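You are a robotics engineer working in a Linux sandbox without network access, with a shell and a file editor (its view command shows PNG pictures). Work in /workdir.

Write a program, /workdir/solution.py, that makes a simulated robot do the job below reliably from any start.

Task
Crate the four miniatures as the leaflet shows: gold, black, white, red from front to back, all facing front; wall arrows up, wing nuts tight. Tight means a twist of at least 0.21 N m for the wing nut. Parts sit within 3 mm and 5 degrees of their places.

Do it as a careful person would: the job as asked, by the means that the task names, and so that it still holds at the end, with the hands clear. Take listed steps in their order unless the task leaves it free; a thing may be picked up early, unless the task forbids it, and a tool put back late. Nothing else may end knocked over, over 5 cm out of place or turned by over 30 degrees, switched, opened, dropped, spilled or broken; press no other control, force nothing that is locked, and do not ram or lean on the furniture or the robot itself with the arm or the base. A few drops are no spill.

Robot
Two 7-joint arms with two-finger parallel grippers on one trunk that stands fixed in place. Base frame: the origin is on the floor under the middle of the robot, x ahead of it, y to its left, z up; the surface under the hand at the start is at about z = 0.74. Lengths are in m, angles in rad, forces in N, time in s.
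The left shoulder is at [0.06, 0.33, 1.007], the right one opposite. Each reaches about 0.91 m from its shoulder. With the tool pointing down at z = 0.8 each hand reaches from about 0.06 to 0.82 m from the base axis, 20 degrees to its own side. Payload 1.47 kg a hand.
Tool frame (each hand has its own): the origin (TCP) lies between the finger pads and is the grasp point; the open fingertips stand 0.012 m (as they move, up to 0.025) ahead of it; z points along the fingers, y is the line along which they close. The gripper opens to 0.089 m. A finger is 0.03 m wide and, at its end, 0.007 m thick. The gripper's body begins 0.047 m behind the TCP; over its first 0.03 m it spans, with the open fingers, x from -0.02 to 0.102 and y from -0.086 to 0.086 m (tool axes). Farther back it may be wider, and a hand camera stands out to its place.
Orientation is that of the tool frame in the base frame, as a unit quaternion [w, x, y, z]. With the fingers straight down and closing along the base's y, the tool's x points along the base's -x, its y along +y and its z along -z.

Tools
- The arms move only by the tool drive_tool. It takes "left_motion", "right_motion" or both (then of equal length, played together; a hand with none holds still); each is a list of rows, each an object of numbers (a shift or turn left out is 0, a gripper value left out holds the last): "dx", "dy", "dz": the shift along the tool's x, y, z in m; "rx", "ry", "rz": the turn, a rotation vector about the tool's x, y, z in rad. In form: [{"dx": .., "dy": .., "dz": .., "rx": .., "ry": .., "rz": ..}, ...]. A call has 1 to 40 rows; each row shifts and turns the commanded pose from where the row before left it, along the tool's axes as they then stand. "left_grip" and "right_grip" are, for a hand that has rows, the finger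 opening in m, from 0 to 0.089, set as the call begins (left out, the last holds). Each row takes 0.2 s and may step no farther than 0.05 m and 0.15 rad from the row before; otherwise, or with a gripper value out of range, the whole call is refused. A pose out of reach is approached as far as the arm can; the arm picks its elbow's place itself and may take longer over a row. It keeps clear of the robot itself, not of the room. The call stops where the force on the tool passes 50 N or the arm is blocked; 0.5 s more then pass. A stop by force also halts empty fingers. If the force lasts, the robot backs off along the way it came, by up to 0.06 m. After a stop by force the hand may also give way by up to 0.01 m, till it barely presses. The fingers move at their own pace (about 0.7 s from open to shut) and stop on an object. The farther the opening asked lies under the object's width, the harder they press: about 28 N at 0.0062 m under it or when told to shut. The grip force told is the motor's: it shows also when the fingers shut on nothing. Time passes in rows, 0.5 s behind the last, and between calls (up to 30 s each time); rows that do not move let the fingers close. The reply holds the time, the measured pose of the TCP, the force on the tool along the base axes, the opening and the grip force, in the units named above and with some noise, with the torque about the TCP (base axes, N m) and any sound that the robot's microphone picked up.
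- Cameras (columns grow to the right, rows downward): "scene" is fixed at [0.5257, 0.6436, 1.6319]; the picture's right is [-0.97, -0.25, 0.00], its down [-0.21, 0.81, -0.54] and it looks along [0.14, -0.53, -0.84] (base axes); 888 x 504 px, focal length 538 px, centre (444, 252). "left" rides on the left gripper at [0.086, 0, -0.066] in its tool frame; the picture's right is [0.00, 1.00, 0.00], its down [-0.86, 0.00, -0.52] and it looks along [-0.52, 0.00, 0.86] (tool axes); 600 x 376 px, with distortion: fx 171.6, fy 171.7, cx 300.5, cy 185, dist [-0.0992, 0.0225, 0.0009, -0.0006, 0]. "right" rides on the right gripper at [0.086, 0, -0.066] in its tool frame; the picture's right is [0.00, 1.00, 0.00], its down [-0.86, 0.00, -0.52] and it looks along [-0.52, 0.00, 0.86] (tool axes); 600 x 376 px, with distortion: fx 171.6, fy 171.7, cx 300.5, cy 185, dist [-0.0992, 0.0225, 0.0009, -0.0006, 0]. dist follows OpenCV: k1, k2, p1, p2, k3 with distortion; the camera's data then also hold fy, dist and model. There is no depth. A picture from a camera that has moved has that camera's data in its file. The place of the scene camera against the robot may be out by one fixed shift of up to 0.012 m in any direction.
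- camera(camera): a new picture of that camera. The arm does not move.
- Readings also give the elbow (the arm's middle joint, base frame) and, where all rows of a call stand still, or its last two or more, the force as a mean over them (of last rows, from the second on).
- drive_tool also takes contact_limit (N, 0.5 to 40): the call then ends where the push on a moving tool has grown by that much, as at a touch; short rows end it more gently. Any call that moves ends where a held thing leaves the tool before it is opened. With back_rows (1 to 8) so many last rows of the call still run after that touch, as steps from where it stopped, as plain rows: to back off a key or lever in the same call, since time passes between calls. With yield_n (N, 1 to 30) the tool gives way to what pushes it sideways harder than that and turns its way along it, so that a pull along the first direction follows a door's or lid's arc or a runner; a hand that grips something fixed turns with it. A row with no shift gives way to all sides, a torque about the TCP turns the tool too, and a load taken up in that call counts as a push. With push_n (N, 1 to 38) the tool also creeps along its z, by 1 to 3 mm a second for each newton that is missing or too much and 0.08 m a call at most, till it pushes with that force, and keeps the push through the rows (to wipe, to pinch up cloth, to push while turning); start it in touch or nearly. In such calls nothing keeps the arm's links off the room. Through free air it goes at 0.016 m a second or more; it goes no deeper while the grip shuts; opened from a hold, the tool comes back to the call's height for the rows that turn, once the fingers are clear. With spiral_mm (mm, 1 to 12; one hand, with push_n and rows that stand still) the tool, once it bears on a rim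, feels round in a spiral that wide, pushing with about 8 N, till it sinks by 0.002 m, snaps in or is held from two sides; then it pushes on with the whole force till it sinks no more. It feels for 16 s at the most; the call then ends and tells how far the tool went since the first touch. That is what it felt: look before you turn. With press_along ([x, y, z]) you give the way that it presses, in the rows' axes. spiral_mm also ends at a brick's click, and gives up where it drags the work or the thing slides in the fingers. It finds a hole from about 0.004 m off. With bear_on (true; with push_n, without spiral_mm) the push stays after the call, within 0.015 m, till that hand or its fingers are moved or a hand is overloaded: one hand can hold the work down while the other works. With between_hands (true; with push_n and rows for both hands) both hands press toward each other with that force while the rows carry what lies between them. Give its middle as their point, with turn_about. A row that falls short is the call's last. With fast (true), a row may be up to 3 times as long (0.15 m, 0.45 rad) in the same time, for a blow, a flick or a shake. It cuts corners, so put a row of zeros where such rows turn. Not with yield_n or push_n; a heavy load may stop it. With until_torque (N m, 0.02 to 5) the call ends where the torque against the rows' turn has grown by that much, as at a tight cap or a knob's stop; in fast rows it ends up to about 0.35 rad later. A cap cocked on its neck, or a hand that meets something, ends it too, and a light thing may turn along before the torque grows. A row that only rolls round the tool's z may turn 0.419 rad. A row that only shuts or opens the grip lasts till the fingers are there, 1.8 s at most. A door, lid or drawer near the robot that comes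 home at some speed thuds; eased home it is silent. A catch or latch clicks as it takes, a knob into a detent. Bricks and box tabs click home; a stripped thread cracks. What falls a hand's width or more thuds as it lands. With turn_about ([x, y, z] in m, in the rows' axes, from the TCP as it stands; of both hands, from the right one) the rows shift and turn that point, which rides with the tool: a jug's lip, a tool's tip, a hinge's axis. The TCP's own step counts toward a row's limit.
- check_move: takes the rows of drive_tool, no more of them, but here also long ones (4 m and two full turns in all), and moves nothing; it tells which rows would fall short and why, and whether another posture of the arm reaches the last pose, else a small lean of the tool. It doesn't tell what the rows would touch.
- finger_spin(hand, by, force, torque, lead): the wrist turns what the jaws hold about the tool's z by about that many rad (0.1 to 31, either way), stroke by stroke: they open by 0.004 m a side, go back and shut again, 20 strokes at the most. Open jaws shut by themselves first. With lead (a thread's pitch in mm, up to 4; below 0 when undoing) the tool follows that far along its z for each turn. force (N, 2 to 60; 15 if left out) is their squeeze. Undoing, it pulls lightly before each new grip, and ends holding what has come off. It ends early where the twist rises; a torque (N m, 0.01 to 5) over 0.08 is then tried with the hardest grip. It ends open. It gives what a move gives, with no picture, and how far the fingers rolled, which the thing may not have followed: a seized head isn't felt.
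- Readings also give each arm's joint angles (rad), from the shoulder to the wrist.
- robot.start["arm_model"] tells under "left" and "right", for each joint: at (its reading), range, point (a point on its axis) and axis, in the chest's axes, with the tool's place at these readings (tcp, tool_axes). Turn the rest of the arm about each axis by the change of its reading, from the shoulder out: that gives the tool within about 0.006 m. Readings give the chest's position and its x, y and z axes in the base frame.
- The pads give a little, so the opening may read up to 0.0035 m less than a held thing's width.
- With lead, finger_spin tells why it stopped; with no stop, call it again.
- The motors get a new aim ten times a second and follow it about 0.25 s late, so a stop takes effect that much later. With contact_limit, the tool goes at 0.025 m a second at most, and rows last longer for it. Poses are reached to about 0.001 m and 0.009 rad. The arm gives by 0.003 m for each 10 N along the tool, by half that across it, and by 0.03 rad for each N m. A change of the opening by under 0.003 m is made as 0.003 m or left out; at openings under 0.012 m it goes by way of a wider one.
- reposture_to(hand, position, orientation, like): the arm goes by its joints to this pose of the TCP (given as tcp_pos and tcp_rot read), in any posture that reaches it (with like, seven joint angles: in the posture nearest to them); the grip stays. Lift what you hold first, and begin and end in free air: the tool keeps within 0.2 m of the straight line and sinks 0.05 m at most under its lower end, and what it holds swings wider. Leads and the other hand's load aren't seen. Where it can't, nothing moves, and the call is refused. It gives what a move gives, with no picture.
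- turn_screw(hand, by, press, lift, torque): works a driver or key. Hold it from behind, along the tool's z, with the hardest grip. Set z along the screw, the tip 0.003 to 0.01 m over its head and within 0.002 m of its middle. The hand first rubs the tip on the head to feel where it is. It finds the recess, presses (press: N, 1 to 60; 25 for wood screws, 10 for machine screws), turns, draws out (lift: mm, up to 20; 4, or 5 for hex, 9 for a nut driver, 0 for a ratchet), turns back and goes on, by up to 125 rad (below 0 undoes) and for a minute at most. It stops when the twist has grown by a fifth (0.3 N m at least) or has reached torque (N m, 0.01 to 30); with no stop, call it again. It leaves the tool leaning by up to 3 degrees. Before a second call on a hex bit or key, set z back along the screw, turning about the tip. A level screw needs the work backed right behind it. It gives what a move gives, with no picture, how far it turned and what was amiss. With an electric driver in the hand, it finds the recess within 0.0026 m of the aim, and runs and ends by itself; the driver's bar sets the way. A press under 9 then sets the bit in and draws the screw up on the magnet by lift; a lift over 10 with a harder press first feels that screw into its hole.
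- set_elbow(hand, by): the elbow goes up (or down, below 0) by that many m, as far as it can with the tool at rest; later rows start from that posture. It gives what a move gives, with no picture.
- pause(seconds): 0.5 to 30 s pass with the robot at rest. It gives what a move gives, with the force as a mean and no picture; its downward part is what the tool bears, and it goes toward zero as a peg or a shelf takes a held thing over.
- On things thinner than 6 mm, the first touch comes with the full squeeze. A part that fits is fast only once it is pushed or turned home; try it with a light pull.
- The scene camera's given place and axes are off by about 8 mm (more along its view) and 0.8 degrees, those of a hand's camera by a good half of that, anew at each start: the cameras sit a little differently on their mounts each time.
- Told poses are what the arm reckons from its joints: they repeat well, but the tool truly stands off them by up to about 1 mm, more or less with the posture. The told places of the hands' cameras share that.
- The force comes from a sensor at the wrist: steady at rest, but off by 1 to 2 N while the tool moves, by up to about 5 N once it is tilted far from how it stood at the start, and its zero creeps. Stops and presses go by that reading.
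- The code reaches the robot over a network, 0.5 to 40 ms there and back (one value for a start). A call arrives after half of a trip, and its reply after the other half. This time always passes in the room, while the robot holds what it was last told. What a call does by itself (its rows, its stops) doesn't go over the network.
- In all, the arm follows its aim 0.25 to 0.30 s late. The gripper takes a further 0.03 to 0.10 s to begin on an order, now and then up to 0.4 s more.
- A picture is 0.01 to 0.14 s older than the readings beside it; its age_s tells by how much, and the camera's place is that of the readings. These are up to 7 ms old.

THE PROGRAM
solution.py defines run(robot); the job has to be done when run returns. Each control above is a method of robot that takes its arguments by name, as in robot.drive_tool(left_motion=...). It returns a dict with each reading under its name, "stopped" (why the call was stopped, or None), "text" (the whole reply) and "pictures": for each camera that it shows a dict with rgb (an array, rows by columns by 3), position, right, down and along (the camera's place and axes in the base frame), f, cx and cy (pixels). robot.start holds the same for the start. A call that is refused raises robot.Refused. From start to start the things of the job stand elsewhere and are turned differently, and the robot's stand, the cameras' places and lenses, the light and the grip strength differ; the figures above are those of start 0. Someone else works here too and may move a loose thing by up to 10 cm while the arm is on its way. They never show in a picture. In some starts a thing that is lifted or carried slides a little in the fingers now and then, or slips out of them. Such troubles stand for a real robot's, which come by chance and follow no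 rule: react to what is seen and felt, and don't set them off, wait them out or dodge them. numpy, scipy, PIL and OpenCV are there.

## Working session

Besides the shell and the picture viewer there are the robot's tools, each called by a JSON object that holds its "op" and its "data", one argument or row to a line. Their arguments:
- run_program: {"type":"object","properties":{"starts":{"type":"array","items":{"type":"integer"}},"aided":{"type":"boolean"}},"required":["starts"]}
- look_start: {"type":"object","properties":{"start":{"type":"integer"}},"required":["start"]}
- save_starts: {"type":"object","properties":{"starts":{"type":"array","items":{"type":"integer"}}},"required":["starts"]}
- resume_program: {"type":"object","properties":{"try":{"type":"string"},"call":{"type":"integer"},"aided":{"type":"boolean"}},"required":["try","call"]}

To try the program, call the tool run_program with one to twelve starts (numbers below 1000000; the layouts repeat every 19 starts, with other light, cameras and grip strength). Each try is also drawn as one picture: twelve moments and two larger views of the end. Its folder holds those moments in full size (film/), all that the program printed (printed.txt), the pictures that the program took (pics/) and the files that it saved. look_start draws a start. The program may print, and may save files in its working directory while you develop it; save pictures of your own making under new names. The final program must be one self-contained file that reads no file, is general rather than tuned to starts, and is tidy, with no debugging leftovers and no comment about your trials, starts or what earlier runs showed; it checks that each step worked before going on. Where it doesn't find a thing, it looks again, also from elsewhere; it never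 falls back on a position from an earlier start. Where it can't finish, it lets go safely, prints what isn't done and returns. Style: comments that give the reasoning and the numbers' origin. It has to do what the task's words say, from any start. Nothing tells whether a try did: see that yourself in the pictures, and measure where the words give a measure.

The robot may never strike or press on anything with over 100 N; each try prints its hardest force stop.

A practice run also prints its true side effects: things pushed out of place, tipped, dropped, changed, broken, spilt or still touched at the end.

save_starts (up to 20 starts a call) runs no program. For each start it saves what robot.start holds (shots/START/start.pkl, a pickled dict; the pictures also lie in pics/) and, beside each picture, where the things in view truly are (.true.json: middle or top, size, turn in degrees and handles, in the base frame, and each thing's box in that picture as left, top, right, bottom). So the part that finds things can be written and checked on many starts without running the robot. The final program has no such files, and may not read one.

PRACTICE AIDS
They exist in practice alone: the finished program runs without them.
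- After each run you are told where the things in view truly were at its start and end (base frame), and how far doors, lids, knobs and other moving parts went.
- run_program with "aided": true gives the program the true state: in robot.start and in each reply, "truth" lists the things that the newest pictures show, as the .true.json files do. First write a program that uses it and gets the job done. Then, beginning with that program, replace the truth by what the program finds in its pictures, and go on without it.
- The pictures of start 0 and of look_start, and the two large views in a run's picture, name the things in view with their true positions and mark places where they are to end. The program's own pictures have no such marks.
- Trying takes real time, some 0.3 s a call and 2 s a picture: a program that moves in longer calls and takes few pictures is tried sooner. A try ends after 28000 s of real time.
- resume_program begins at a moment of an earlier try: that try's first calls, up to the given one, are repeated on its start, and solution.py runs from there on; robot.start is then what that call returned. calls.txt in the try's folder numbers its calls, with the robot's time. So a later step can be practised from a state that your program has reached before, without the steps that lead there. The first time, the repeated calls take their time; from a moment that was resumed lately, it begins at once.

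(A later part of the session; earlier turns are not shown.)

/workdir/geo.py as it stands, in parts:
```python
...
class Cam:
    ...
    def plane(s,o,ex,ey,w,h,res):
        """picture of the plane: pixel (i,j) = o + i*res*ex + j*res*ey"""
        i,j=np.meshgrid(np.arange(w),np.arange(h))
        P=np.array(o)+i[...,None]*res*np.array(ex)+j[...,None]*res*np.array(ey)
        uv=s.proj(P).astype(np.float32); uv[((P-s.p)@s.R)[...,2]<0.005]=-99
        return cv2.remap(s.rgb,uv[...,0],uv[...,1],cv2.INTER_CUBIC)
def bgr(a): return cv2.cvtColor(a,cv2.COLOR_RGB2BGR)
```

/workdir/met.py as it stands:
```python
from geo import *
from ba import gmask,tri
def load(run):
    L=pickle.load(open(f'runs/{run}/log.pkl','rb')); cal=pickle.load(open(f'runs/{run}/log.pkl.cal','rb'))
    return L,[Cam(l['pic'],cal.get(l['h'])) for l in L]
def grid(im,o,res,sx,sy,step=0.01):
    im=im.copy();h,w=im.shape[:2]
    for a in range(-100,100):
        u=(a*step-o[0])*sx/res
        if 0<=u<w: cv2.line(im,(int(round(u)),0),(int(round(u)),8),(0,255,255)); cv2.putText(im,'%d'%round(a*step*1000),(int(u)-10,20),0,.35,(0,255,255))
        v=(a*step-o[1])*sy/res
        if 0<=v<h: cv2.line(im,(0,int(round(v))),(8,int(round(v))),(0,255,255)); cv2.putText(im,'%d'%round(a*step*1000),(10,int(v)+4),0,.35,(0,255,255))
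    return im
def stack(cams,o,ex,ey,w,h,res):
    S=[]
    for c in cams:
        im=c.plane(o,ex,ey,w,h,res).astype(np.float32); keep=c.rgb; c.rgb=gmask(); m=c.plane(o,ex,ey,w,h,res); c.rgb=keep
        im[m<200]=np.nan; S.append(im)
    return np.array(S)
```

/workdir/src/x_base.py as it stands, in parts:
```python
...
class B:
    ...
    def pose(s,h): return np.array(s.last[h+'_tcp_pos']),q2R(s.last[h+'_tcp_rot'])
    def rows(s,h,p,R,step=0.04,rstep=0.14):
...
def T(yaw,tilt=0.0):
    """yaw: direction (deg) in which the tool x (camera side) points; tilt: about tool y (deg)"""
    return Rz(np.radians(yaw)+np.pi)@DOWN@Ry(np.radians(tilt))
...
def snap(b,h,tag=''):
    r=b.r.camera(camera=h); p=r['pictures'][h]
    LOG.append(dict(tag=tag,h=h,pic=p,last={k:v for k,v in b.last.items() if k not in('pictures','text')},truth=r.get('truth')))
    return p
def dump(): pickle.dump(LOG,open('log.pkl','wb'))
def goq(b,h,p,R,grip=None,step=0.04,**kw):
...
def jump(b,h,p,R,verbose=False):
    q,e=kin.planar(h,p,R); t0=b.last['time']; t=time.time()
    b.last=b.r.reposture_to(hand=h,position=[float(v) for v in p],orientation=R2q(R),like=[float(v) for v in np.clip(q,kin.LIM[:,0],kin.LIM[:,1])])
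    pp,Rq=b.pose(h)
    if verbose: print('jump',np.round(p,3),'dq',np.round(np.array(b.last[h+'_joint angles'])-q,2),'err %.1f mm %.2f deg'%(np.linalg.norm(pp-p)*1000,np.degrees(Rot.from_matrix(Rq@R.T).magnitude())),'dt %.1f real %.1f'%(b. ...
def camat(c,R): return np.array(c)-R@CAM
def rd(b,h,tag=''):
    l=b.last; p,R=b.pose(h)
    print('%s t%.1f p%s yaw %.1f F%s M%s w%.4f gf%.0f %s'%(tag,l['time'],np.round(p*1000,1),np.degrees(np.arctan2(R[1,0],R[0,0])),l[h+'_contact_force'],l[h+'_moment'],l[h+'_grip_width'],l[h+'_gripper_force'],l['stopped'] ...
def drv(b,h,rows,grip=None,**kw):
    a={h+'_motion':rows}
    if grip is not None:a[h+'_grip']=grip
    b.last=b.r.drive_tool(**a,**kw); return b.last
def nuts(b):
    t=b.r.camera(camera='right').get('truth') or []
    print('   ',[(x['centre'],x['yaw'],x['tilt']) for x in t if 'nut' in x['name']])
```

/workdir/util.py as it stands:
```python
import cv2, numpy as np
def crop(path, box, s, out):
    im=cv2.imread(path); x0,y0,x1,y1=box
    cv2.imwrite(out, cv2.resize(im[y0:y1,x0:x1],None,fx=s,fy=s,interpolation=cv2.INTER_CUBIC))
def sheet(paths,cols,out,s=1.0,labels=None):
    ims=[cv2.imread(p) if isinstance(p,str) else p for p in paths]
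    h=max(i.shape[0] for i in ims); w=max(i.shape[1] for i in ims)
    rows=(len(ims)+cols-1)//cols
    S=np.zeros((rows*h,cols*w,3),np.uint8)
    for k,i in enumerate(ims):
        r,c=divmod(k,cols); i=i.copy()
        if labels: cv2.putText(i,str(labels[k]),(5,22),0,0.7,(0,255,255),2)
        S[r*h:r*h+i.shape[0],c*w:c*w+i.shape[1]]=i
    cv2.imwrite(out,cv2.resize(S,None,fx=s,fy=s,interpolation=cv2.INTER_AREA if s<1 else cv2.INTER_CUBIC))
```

View /workdir/v/a.png

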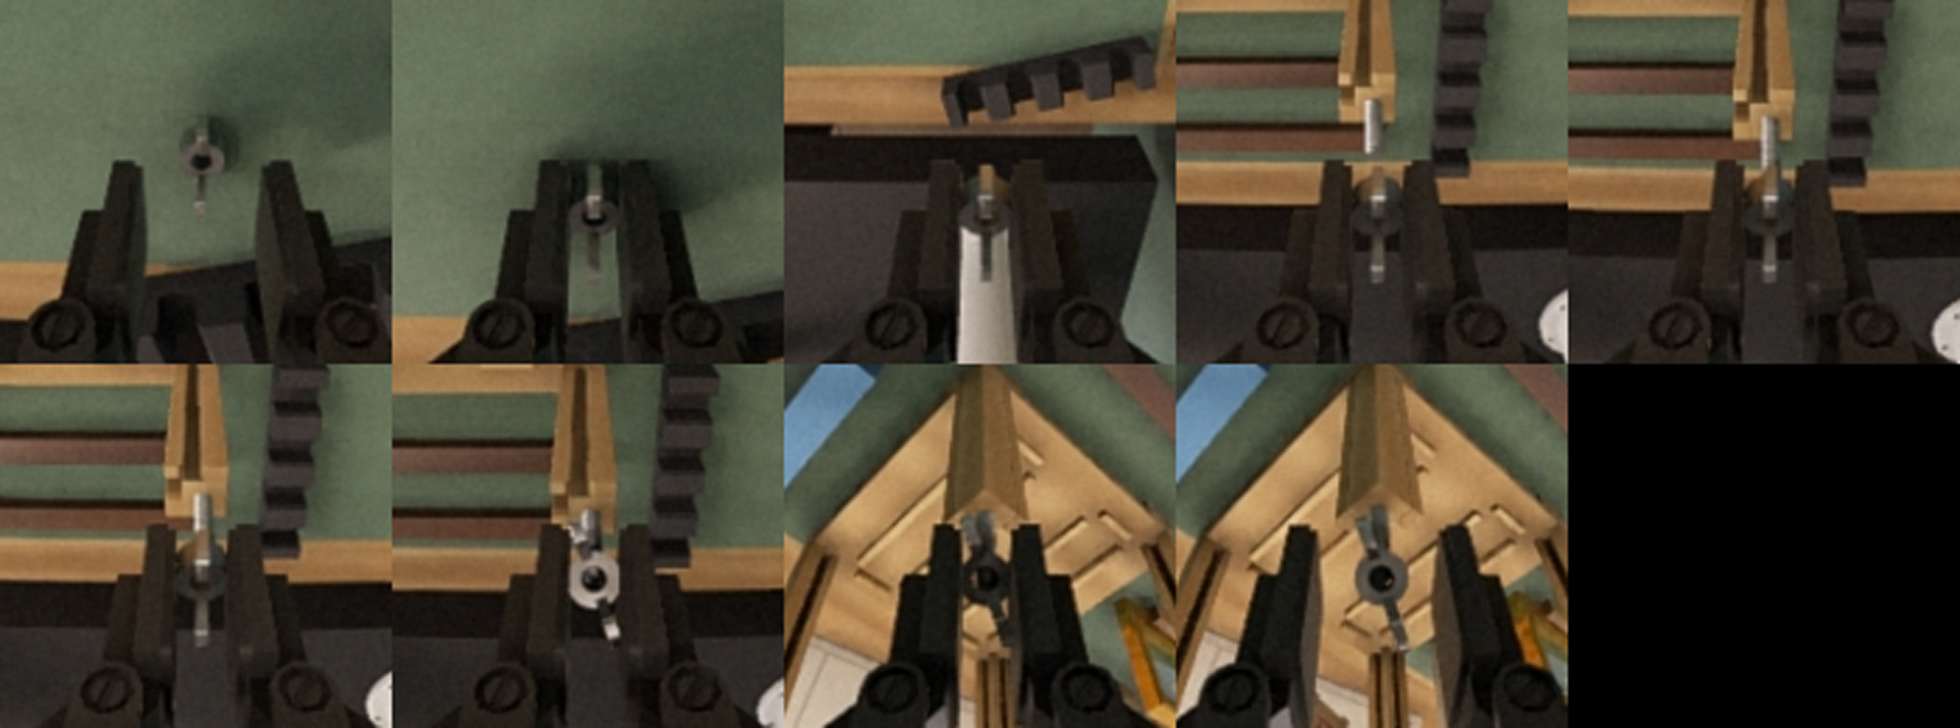

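```bash
cd /workdir; cat >> src/x_base.py <<'E'
def fine(b,h,p,R,n=3,tol=0.00015):
    for i in range(n):
        q,Rq=b.pose(h)
        if i and np.linalg.norm(q-p)<tol and Rot.from_matrix(Rq@R.T).magnitude()<0.003: break
        drv(b,h,b.rows(h,p,R)+[{}]*2)
    return np.round((b.pose(h)[0]-p)*1000,1)
E
cat > src/x6.py <<'E'
def run(robot):
    b=B(robot); h='right'
    jump(b,'left',[0.35,0.33,1.05],T(0))
    jump(b,h,[0.327,-0.32,0.85],T(0)); rd(b,h,'jump')
    for i in range(2): drv(b,h,[{}]*2); rd(b,h,'wait')
    drv(b,h,[{'dz':.025}]*2,grip=.03); rd(b,h,'dz50')
    for i in range(2): drv(b,h,[{}]*2); rd(b,h,'wait')
    for i in range(3): drv(b,h,[{'dx':.0003}]); rd(b,h,'dx.3')
    for i in range(3): drv(b,h,[{'dx':-.0003}]); rd(b,h,'dx-.3')
    print(fine(b,h,[0.3276,-0.3205,0.7765],T(0)))
    drv(b,h,[{}],grip=0.0); rd(b,h,'grip'); snap(b,h)
    goq(b,h,[0.327,-0.32,0.96],T(0))
    S=np.array([0.4055,-0.0958,0.943])
    jump(b,h,S+[0,0,0.02],T(0))
    for d in (-2,-1.4,-.7,0,.7,1.4,2):
        e=fine(b,h,S+[d/1000,0,0],T(0))
        drv(b,h,[{'dz':0.0005}]*24,contact_limit=1.5); b.last['stopped']=(b.last['stopped'] or '')[:18]; rd(b,h,'touch %g %s'%(d,e)); snap(b,h)
        p,_=b.pose(h); goq(b,h,[p[0],p[1],S[2]],T(0))
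    dump()
E
cat src/x_base.py src/x6.py > solution.py
```

```text
(no output)
```

{"op": "run_program", "data": {
  "starts": [3],
  "aided": true
}}

```text
start 3: the program ran to its end; ended at 78 s after 62 calls; force stops 0; side effects: crate nut1 is still touched; picture: runs/007_start3/film.png
truly, at the start (base frame, m): gold framed miniature middle [0.467, 0.17, 0.794], turned -90.0 degrees; crate wall middle [0.547, 0.335, 0.805], turned -90.0 degrees; black framed miniature middle [0.307, 0.17, 0.794], turned -90.0 degrees; crate wall middle [0.467, 0.335, 0.805], turned -90.0 degrees; white framed miniature middle [0.547, 0.17, 0.794], turned -90.0 degrees; crate wall middle [0.387, 0.335, 0.805], turned -90.0 degrees; red framed miniature middle [0.387, 0.17, 0.794], turned -90.0 degrees; crate wall middle [0.307, 0.335, 0.805], turned -90.0 degrees; black foam comb middle [0.342, -0.15, 0.762], turned -90.0 degrees; blue foam comb middle [0.507, -0.15, 0.761], turned -90.0 degrees; lid batten middle [0.349, -0.015, 0.755], turned 0.0 degrees; black foam comb middle [0.265, -0.362, 0.762], turned -166.0 degrees; blue foam comb middle [0.507, -0.208, 0.761], turned -90.0 degrees; lid batten middle [0.297, -0.015, 0.755], turned 0.0 degrees; crate lid middle [0.487, -0.345, 0.763], turned -90.0 degrees; wing nut middle [0.431, -0.471, 0.747], turned -83.0 degrees
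truly, at the end (base frame, m): gold framed miniature middle [0.467, 0.17, 0.794], turned -90.0 degrees; crate wall middle [0.547, 0.335, 0.805], turned -90.0 degrees; black framed miniature middle [0.307, 0.17, 0.794], turned -90.0 degrees; crate wall middle [0.467, 0.335, 0.805], turned -90.0 degrees; white framed miniature middle [0.547, 0.17, 0.794], turned -90.0 degrees; crate wall middle [0.387, 0.335, 0.805], turned -90.0 degrees; red framed miniature middle [0.387, 0.17, 0.794], turned -90.0 degrees; crate wall middle [0.307, 0.335, 0.805], turned -90.0 degrees; black foam comb middle [0.342, -0.15, 0.762], turned -90.0 degrees; blue foam comb middle [0.507, -0.15, 0.761], turned -90.0 degrees; lid batten middle [0.349, -0.015, 0.755], turned 0.0 degrees; black foam comb middle [0.265, -0.362, 0.762], turned -166.0 degrees; blue foam comb middle [0.507, -0.208, 0.761], turned -90.0 degrees; lid batten middle [0.297, -0.015, 0.755], turned 0.0 degrees; crate lid middle [0.487, -0.345, 0.763], turned -90.0 degrees; wing nut middle [0.431, -0.471, 0.747], turned -83.0 degrees
jump t7.4 p[ 327.4 -320.   849.8] yaw 0.0 F[-0.3, 0.0, 0.3] M[0.0, -0.04, 0.01] w0.0887 gf0 
wait t8.4 p[ 327.5 -319.8  850. ] yaw 0.1 F[0.0, -0.1, 0.3] M[0.01, -0.01, 0.01] w0.0887 gf0 
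wait t9.3 p[ 327.5 -319.8  849.9] yaw 0.1 F[-0.1, 0.1, 0.3] M[-0.01, -0.01, 0.01] w0.0887 gf0 
dz50 t10.3 p[ 326.7 -319.7  799.8] yaw 0.1 F[0.0, -0.3, 0.0] M[0.05, -0.01, 0.0] w0.0295 gf0 
wait t11.3 p[ 326.7 -319.8  800. ] yaw 0.1 F[0.0, 0.0, -0.1] M[0.01, 0.0, 0.01] w0.0295 gf0 
wait t12.2 p[ 326.8 -319.8  800. ] yaw 0.1 F[-0.1, 0.0, 0.0] M[0.0, -0.01, 0.0] w0.0295 gf0 
dx.3 t13.0 p[ 326.8 -319.8  800. ] yaw 0.1 F[-0.3, -0.1, -0.1] M[0.02, -0.04, 0.0] w0.0295 gf0 
dx.3 t13.7 p[ 327.8 -319.8  800.1] yaw 0.1 F[-0.1, 0.2, 0.0] M[-0.03, -0.02, 0.0] w0.0295 gf0 
dx.3 t14.5 p[ 327.8 -319.7  800.1] yaw 0.1 F[-0.2, 0.2, 0.2] M[-0.02, -0.03, 0.0] w0.0295 gf0 
dx-.3 t15.3 p[ 327.8 -319.7  800.1] yaw 0.1 F[-0.2, 0.2, 0.1] M[-0.02, -0.03, 0.0] w0.0295 gf0 
dx-.3 t16.0 p[ 327.8 -319.7  800.1] yaw 0.1 F[-0.2, 0.0, 0.2] M[0.01, -0.03, 0.0] w0.0295 gf0 
dx-.3 t16.8 p[ 326.8 -319.8  800.1] yaw 0.1 F[-0.3, 0.2, 0.2] M[-0.03, -0.04, 0.0] w0.0295 gf0 
[ 0.  -0.2  0.1]
grip t21.2 p[ 327.5 -320.9  775.6] yaw 0.2 F[-0.3, 0.2, 0.3] M[-0.02, -0.05, 0.0] w0.0136 gf28 
touch -2 [ 0.8 -0.1  0. ] t32.5 p[404.6 -95.8 938.3] yaw 0.0 F[0.2, 0.1, 0.6] M[0.0, -0.04, 0.0] w0.0136 gf28 stopped in row 12 
touch -1.4 [ 0.3  0.  -0.6] t40.0 p[404.7 -95.6 938. ] yaw -0.0 F[0.4, 0.4, -0.1] M[0.0, -0.04, 0.0] w0.0136 gf28 stopped in row 13 
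touch -0.7 [-0.   0.   0.6] t49.2 p[404.7 -96.1 933. ] yaw 0.0 F[-0.6, 0.1, -1.1] M[-0.05, 0.0, 0.0] w0.0136 gf28 stopped in row 22 
touch 0 [-0.1  0.4 -0.1] t55.1 p[405.2 -95.3 942.2] yaw 0.0 F[-0.1, 0.4, 0.0] M[-0.06, -0.01, 0.0] w0.0136 gf28 stopped in row 4 (
touch 0.7 [ 0.2 -0.1  0.2] t62.2 p[406.4 -96.1 939. ] yaw 0.0 F[0.0, 0.0, 0.1] M[0.0, 0.0, 0.01] w0.0136 gf28 stopped in row 11 
touch 1.4 [0.5 0.1 0.4] t69.3 p[407.4 -96.  938.7] yaw 0.0 F[-0.1, 0.1, 0.0] M[0.0, -0.03, 0.01] w0.0136 gf28 stopped in row 11 
touch 2 [-0.  -0.3  0.8] t76.7 p[407.3 -96.1 938.7] yaw 0.0 F[-0.1, -0.4, 0.5] M[0.06, -0.02, 0.01] w0.0136 gf28 stopped in row 12
```

```bash
cd /workdir
cat > src/x7.py <<'E'
def run(robot):
    b=B(robot); h='right'
    R=T(90,-50); jump(b,'left',camat([0.405,0.06,0.97],R),R) if 0 else jump(b,'left',[0.35,0.33,1.05],T(0))
    jump(b,h,[0.327,-0.32,0.85],T(0))
    goq(b,h,[0.327,-0.32,0.80],T(0),grip=0.02)
    print(fine(b,h,[0.3276,-0.3205,0.783],T(0)))
    drv(b,h,[{}],grip=0.0); rd(b,h,'grip'); snap(b,h)
    goq(b,h,[0.327,-0.32,0.96],T(0)); snap(b,h)
    S=np.array([0.4047+.002,-0.0961+.001,0.950])
    jump(b,h,S+[0,0,0.02],T(0))
    fine(b,h,S,T(0)); snap(b,h)
    drv(b,h,[{'dz':0.001}]*14,contact_limit=3); rd(b,h,'touch')
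    drv(b,h,[{}]*3,push_n=8,spiral_mm=4); rd(b,h,'spiral'); snap(b,h)
    drv(b,h,[{}],grip=0.02); rd(b,h,'open'); snap(b,h); nuts(b)
    p,_=b.pose(h)
    for k in range(6):
        goq(b,h,[p[0],p[1],.96],T(0)); jump(b,h,[p[0],p[1],.96],T(90)); snap(b,h); jump(b,h,[p[0],p[1],.96],T(180)); 
        goq(b,h,[p[0],p[1],.9325-k*.001],T(180)); drv(b,h,[{}],grip=0.015); rd(b,h,'down')
        drv(b,h,[{'rz':0.3142}]*10,until_torque=0.3); rd(b,h,'turn')
    dump()
E
cat src/x_base.py src/x7.py > solution.py
```

```text
(no output)
```

{"op": "run_program", "data": {
  "starts": [3],
  "aided": true
}}

```text
start 3: the program ran to its end; ended at 99 s after 63 calls; force stops 0; side effects: crate nut1 is still touched; picture: runs/008_start3/film.png
truly, at the start (base frame, m): gold framed miniature middle [0.467, 0.17, 0.794], turned -90.0 degrees; crate wall middle [0.547, 0.335, 0.805], turned -90.0 degrees; black framed miniature middle [0.307, 0.17, 0.794], turned -90.0 degrees; crate wall middle [0.467, 0.335, 0.805], turned -90.0 degrees; white framed miniature middle [0.547, 0.17, 0.794], turned -90.0 degrees; crate wall middle [0.387, 0.335, 0.805], turned -90.0 degrees; red framed miniature middle [0.387, 0.17, 0.794], turned -90.0 degrees; crate wall middle [0.307, 0.335, 0.805], turned -90.0 degrees; black foam comb middle [0.342, -0.15, 0.762], turned -90.0 degrees; blue foam comb middle [0.507, -0.15, 0.761], turned -90.0 degrees; lid batten middle [0.349, -0.015, 0.755], turned 0.0 degrees; black foam comb middle [0.265, -0.362, 0.762], turned -166.0 degrees; blue foam comb middle [0.507, -0.208, 0.761], turned -90.0 degrees; lid batten middle [0.297, -0.015, 0.755], turned 0.0 degrees; crate lid middle [0.487, -0.345, 0.763], turned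 -90.0 degrees; wing nut middle [0.431, -0.471, 0.747], turned -83.0 degrees
truly, at the end (base frame, m): gold framed miniature middle [0.467, 0.17, 0.794], turned -90.0 degrees; crate wall middle [0.547, 0.335, 0.805], turned -90.0 degrees; black framed miniature middle [0.307, 0.17, 0.794], turned -90.0 degrees; crate wall middle [0.467, 0.335, 0.805], turned -90.0 degrees; white framed miniature middle [0.547, 0.17, 0.794], turned -90.0 degrees; crate wall middle [0.387, 0.335, 0.805], turned -90.0 degrees; red framed miniature middle [0.387, 0.17, 0.794], turned -90.0 degrees; crate wall middle [0.307, 0.335, 0.805], turned -90.0 degrees; black foam comb middle [0.342, -0.15, 0.762], turned -90.0 degrees; blue foam comb middle [0.507, -0.15, 0.761], turned -90.0 degrees; lid batten middle [0.349, -0.015, 0.755], turned 0.0 degrees; black foam comb middle [0.265, -0.362, 0.762], turned -166.0 degrees; blue foam comb middle [0.507, -0.208, 0.761], turned -90.0 degrees; lid batten middle [0.297, -0.015, 0.755], turned 0.0 degrees; crate lid middle [0.487, -0.345, 0.763], turned -90.0 degrees; wing nut middle [0.431, -0.471, 0.747], turned -83.0 degrees
[0.2 0.8 0.4]
grip t13.8 p[ 328.4 -319.6  783.4] yaw 0.1 F[0.2, -0.2, 3.0] M[0.03, -0.01, 0.01] w0.0028 gf25 
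touch t23.3 p[406.2 -94.9 949. ] yaw 0.0 F[-0.6, -0.4, 0.2] M[-0.02, 0.02, 0.0] w0.0028 gf26 stopped in row 4 (right hand): the force on the tool changed by as much as was asked; the commanded pose now lies on the row's line, as far along as the tool got
spiral t35.7 p[396.7 -99.  943.2] yaw -0.7 F[3.2, 2.3, 7.2] M[0.06, -0.25, 0.0] w0.0031 gf25  the right tool went since the first touch: [-0.0092, -0.0035, -0.0005]
open t37.7 p[397.5 -98.2 943. ] yaw -0.6 F[-0.1, 0.2, 0.0] M[-0.03, -0.01, 0.0] w0.0201 gf0 
    [([0.431, -0.471, 0.747], -83.0, 90)]
!go right [ 0.398 -0.098  0.96 ] err 7.9 mm 1.3 deg None [0.548, -0.185, 0.044, 2.276, 0.021, 1.07, 0.585]
down t45.6 p[397.6 -97.3 932.6] yaw 180.0 F[0.2, 2.4, 0.9] M[0.05, -0.01, 0.01] w0.0152 gf1 
turn t48.2 p[397.4 -98.4 931.8] yaw -0.3 F[-0.9, -2.0, 0.5] M[-0.09, 0.0, 0.03] w0.0152 gf1 
down t55.8 p[397.4 -98.2 931.3] yaw 179.5 F[-0.2, -0.3, 0.2] M[-0.02, -0.02, 0.0] w0.0149 gf0 
turn t58.5 p[397.4 -98.8 931.7] yaw -0.5 F[0.5, -0.7, -0.1] M[0.0, -0.03, 0.03] w0.0152 gf1 
down t66.2 p[397.4 -98.2 930.3] yaw -179.7 F[-0.2, -0.1, 0.2] M[0.02, -0.03, 0.01] w0.0149 gf0 
turn t68.7 p[397.4 -98.3 929.9] yaw 0.2 F[-0.5, 0.3, -0.2] M[-0.04, -0.04, 0.03] w0.0152 gf1 
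down t76.4 p[397.5 -98.4 929.9] yaw 180.0 F[-0.1, 0.1, 0.2] M[-0.01, -0.01, 0.0] w0.0149 gf0 
turn t79.0 p[397.8 -98.8 929.6] yaw -0.1 F[0.3, -0.9, -0.2] M[-0.02, -0.02, 0.04] w0.0155 gf1 
down t86.6 p[397.2 -98.5 928. ] yaw 179.9 F[0.0, 0.0, 0.2] M[0.01, -0.01, 0.0] w0.0149 gf0 
turn t89.2 p[397.8 -98.4 928.9] yaw -0.2 F[0.8, -1.3, 0.2] M[-0.04, 0.02, 0.03] w0.0152 gf0 
down t96.8 p[397.5 -98.2 928.1] yaw -180.0 F[-0.3, -0.9, 0.1] M[0.03, -0.03, 0.0] w0.0152 gf0 
turn t99.4 p[398.3 -98.5 928.1] yaw -0.1 F[0.9, -0.4, -0.4] M[-0.01, -0.01, 0.03] w0.0155 gf1
```

```bash
cd /workdir; python3 -W ignore -c "
from geo import *
from util import *
L=pickle.load(open('runs/008_start3/log.pkl','rb'))
sheet([bgr(l['pic']['rgb'])[140:260,235:365] for l in L[:10]],5,'v/a.png',2.6)
"
```

```text
(no output)
```

View /workdir/v/a.png

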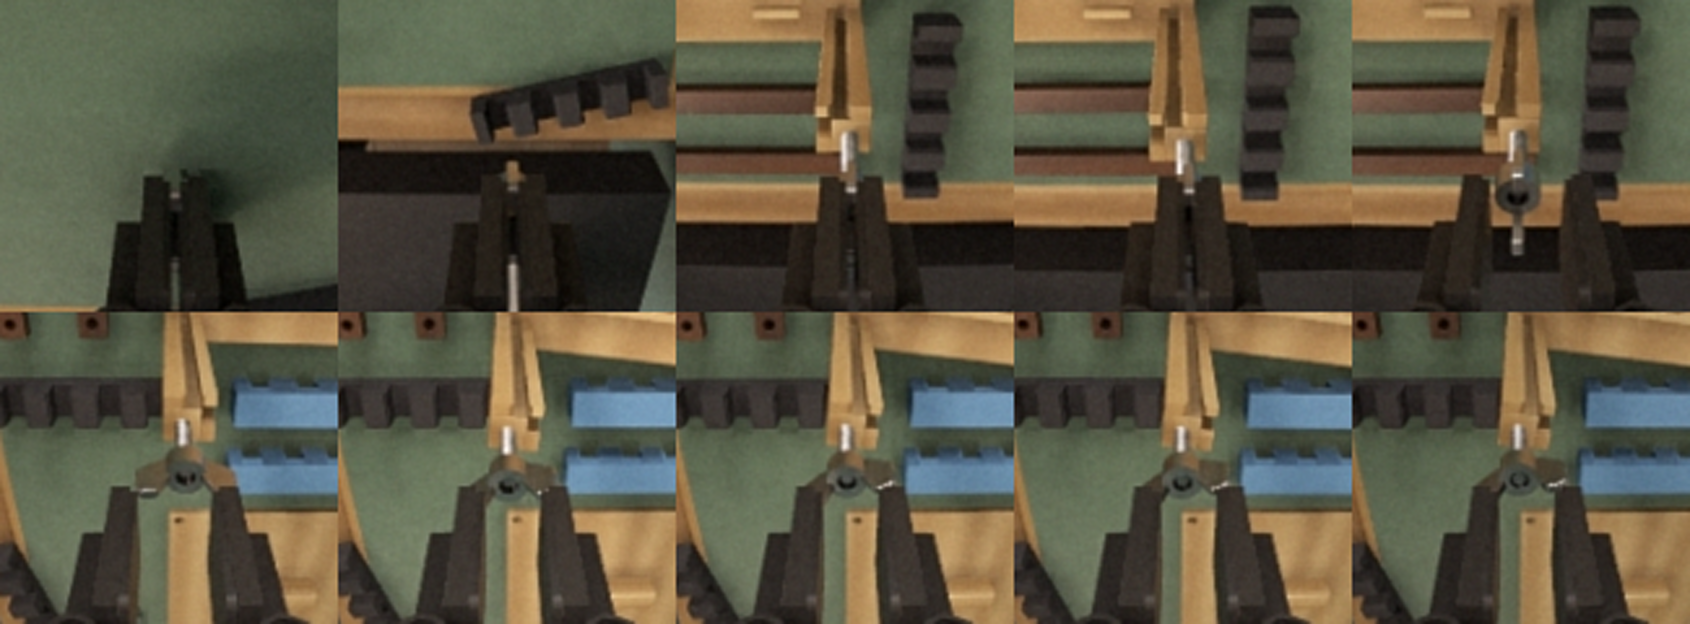

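```bash
cd /workdir; cp runs/004_start3/log.pkl.cal runs/008_start3/; python3 -W ignore -c "
from met import *
from util import *
L,C=load('008_start3')
ims=[]
for i in (2,3,5,10):
    res=.0004
    ims.append(grid(bgr(C[i].plane([.487-.12,-.015-.12,.771],[1,0,0],[0,1,0],450,450,res)),(-.12,-.12),res,1,1,.02))
sheet(ims,4,'v/a.png')
for l in L[4:]: print([(t['name'],t['centre'],t['yaw'],t['tilt']) for t in l['truth'] if 'nut' in t['name'] or 'base' in t['name']])
"
```

```text
[('wing nut', [0.431, -0.471, 0.747], -83.0, 90)]
[('wing nut', [0.431, -0.471, 0.747], -83.0, 90)]
[('wing nut', [0.431, -0.471, 0.747], -83.0, 90)]
[('wing nut', [0.431, -0.471, 0.747], -83.0, 90)]
[('wing nut', [0.431, -0.471, 0.747], -83.0, 90)]
[('wing nut', [0.431, -0.471, 0.747], -83.0, 90)]
[('wing nut', [0.431, -0.471, 0.747], -83.0, 90)]
```

View /workdir/v/a.png

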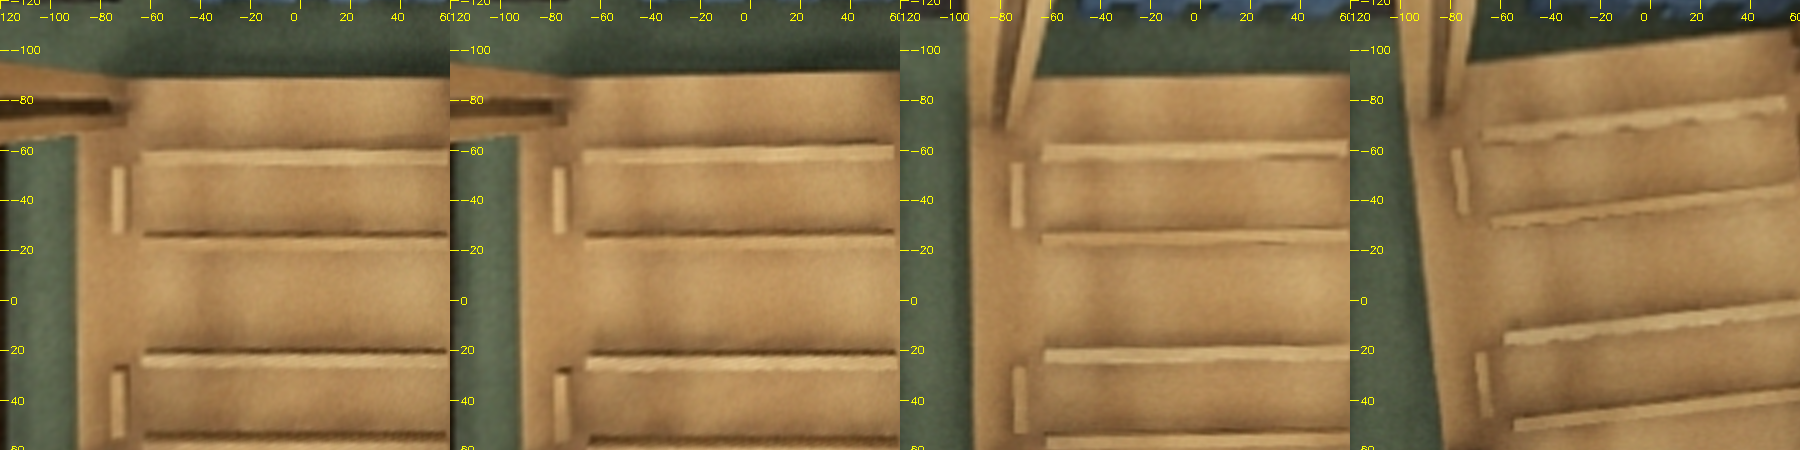

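```bash
cd /workdir
python3 -W ignore -c "
from met import *
from util import *
L,C=load('005_start3'); L4,C4=load('004_start3')
def pl(c,o,ex,ey,w,h,res,lab,step=.01): 
    im=c.plane(np.array(o)+lab[0]*np.array(ex)+lab[1]*np.array(ey),ex,ey,w,h,res); im=(255*(im/255.)**.7).astype(np.uint8)
    return grid(bgr(im),lab,res,1,1,step)
X,Y,Z=np.eye(3); r=.00016
ims=[pl(C[12],[.342,-.163,.749],X,-Z,950,260,r,(-.076,-.035)),
 pl(C[14],[.507,-.195,.749],X,-Z,950,260,r,(-.076,-.035)),
 pl(C[11],[.342,-.15,.775],X,Y,950,260,r,(-.076,-.02)),
 pl(C[15],[.507,-.15,.773],X,Y,950,260,r,(-.076,-.02)),
 pl(C[16],[.487,-.345,.777],X,Y,950,260,r,(-.076,-.02)),
 pl(C[16],[.487,-.337,.749],X,-Z,950,260,r,(-.076,-.035)),
 pl(C[11],[.399,-.015,.749],Y,-Z,950,260,r,(-.11,-.035)),
 pl(C4[49],[.399,-.103,.749],X,-Z,950,260,r*1.3,(-.01,-.04)),
]
sheet(ims,2,'v/a.png')
ims=[pl(C4[21],[.467-.0065,.17,.749],Y,-Z,950,520,.0003,(-.08,-.13),.02),pl(C4[23],[.387+.0065,.17,.749],Y,-Z,950,520,.0003,(-.08,-.13),.02),
pl(C4[22],[.387,.25,.761],Y,X,950,520,.0004,(-.19,-.104),.02),pl(C4[24],[.387,.25,.761],Y,X,950,520,.0004,(-.19,-.104),.02)]
sheet(ims,2,'v/b.png')
"
```

```text
(no output)
```

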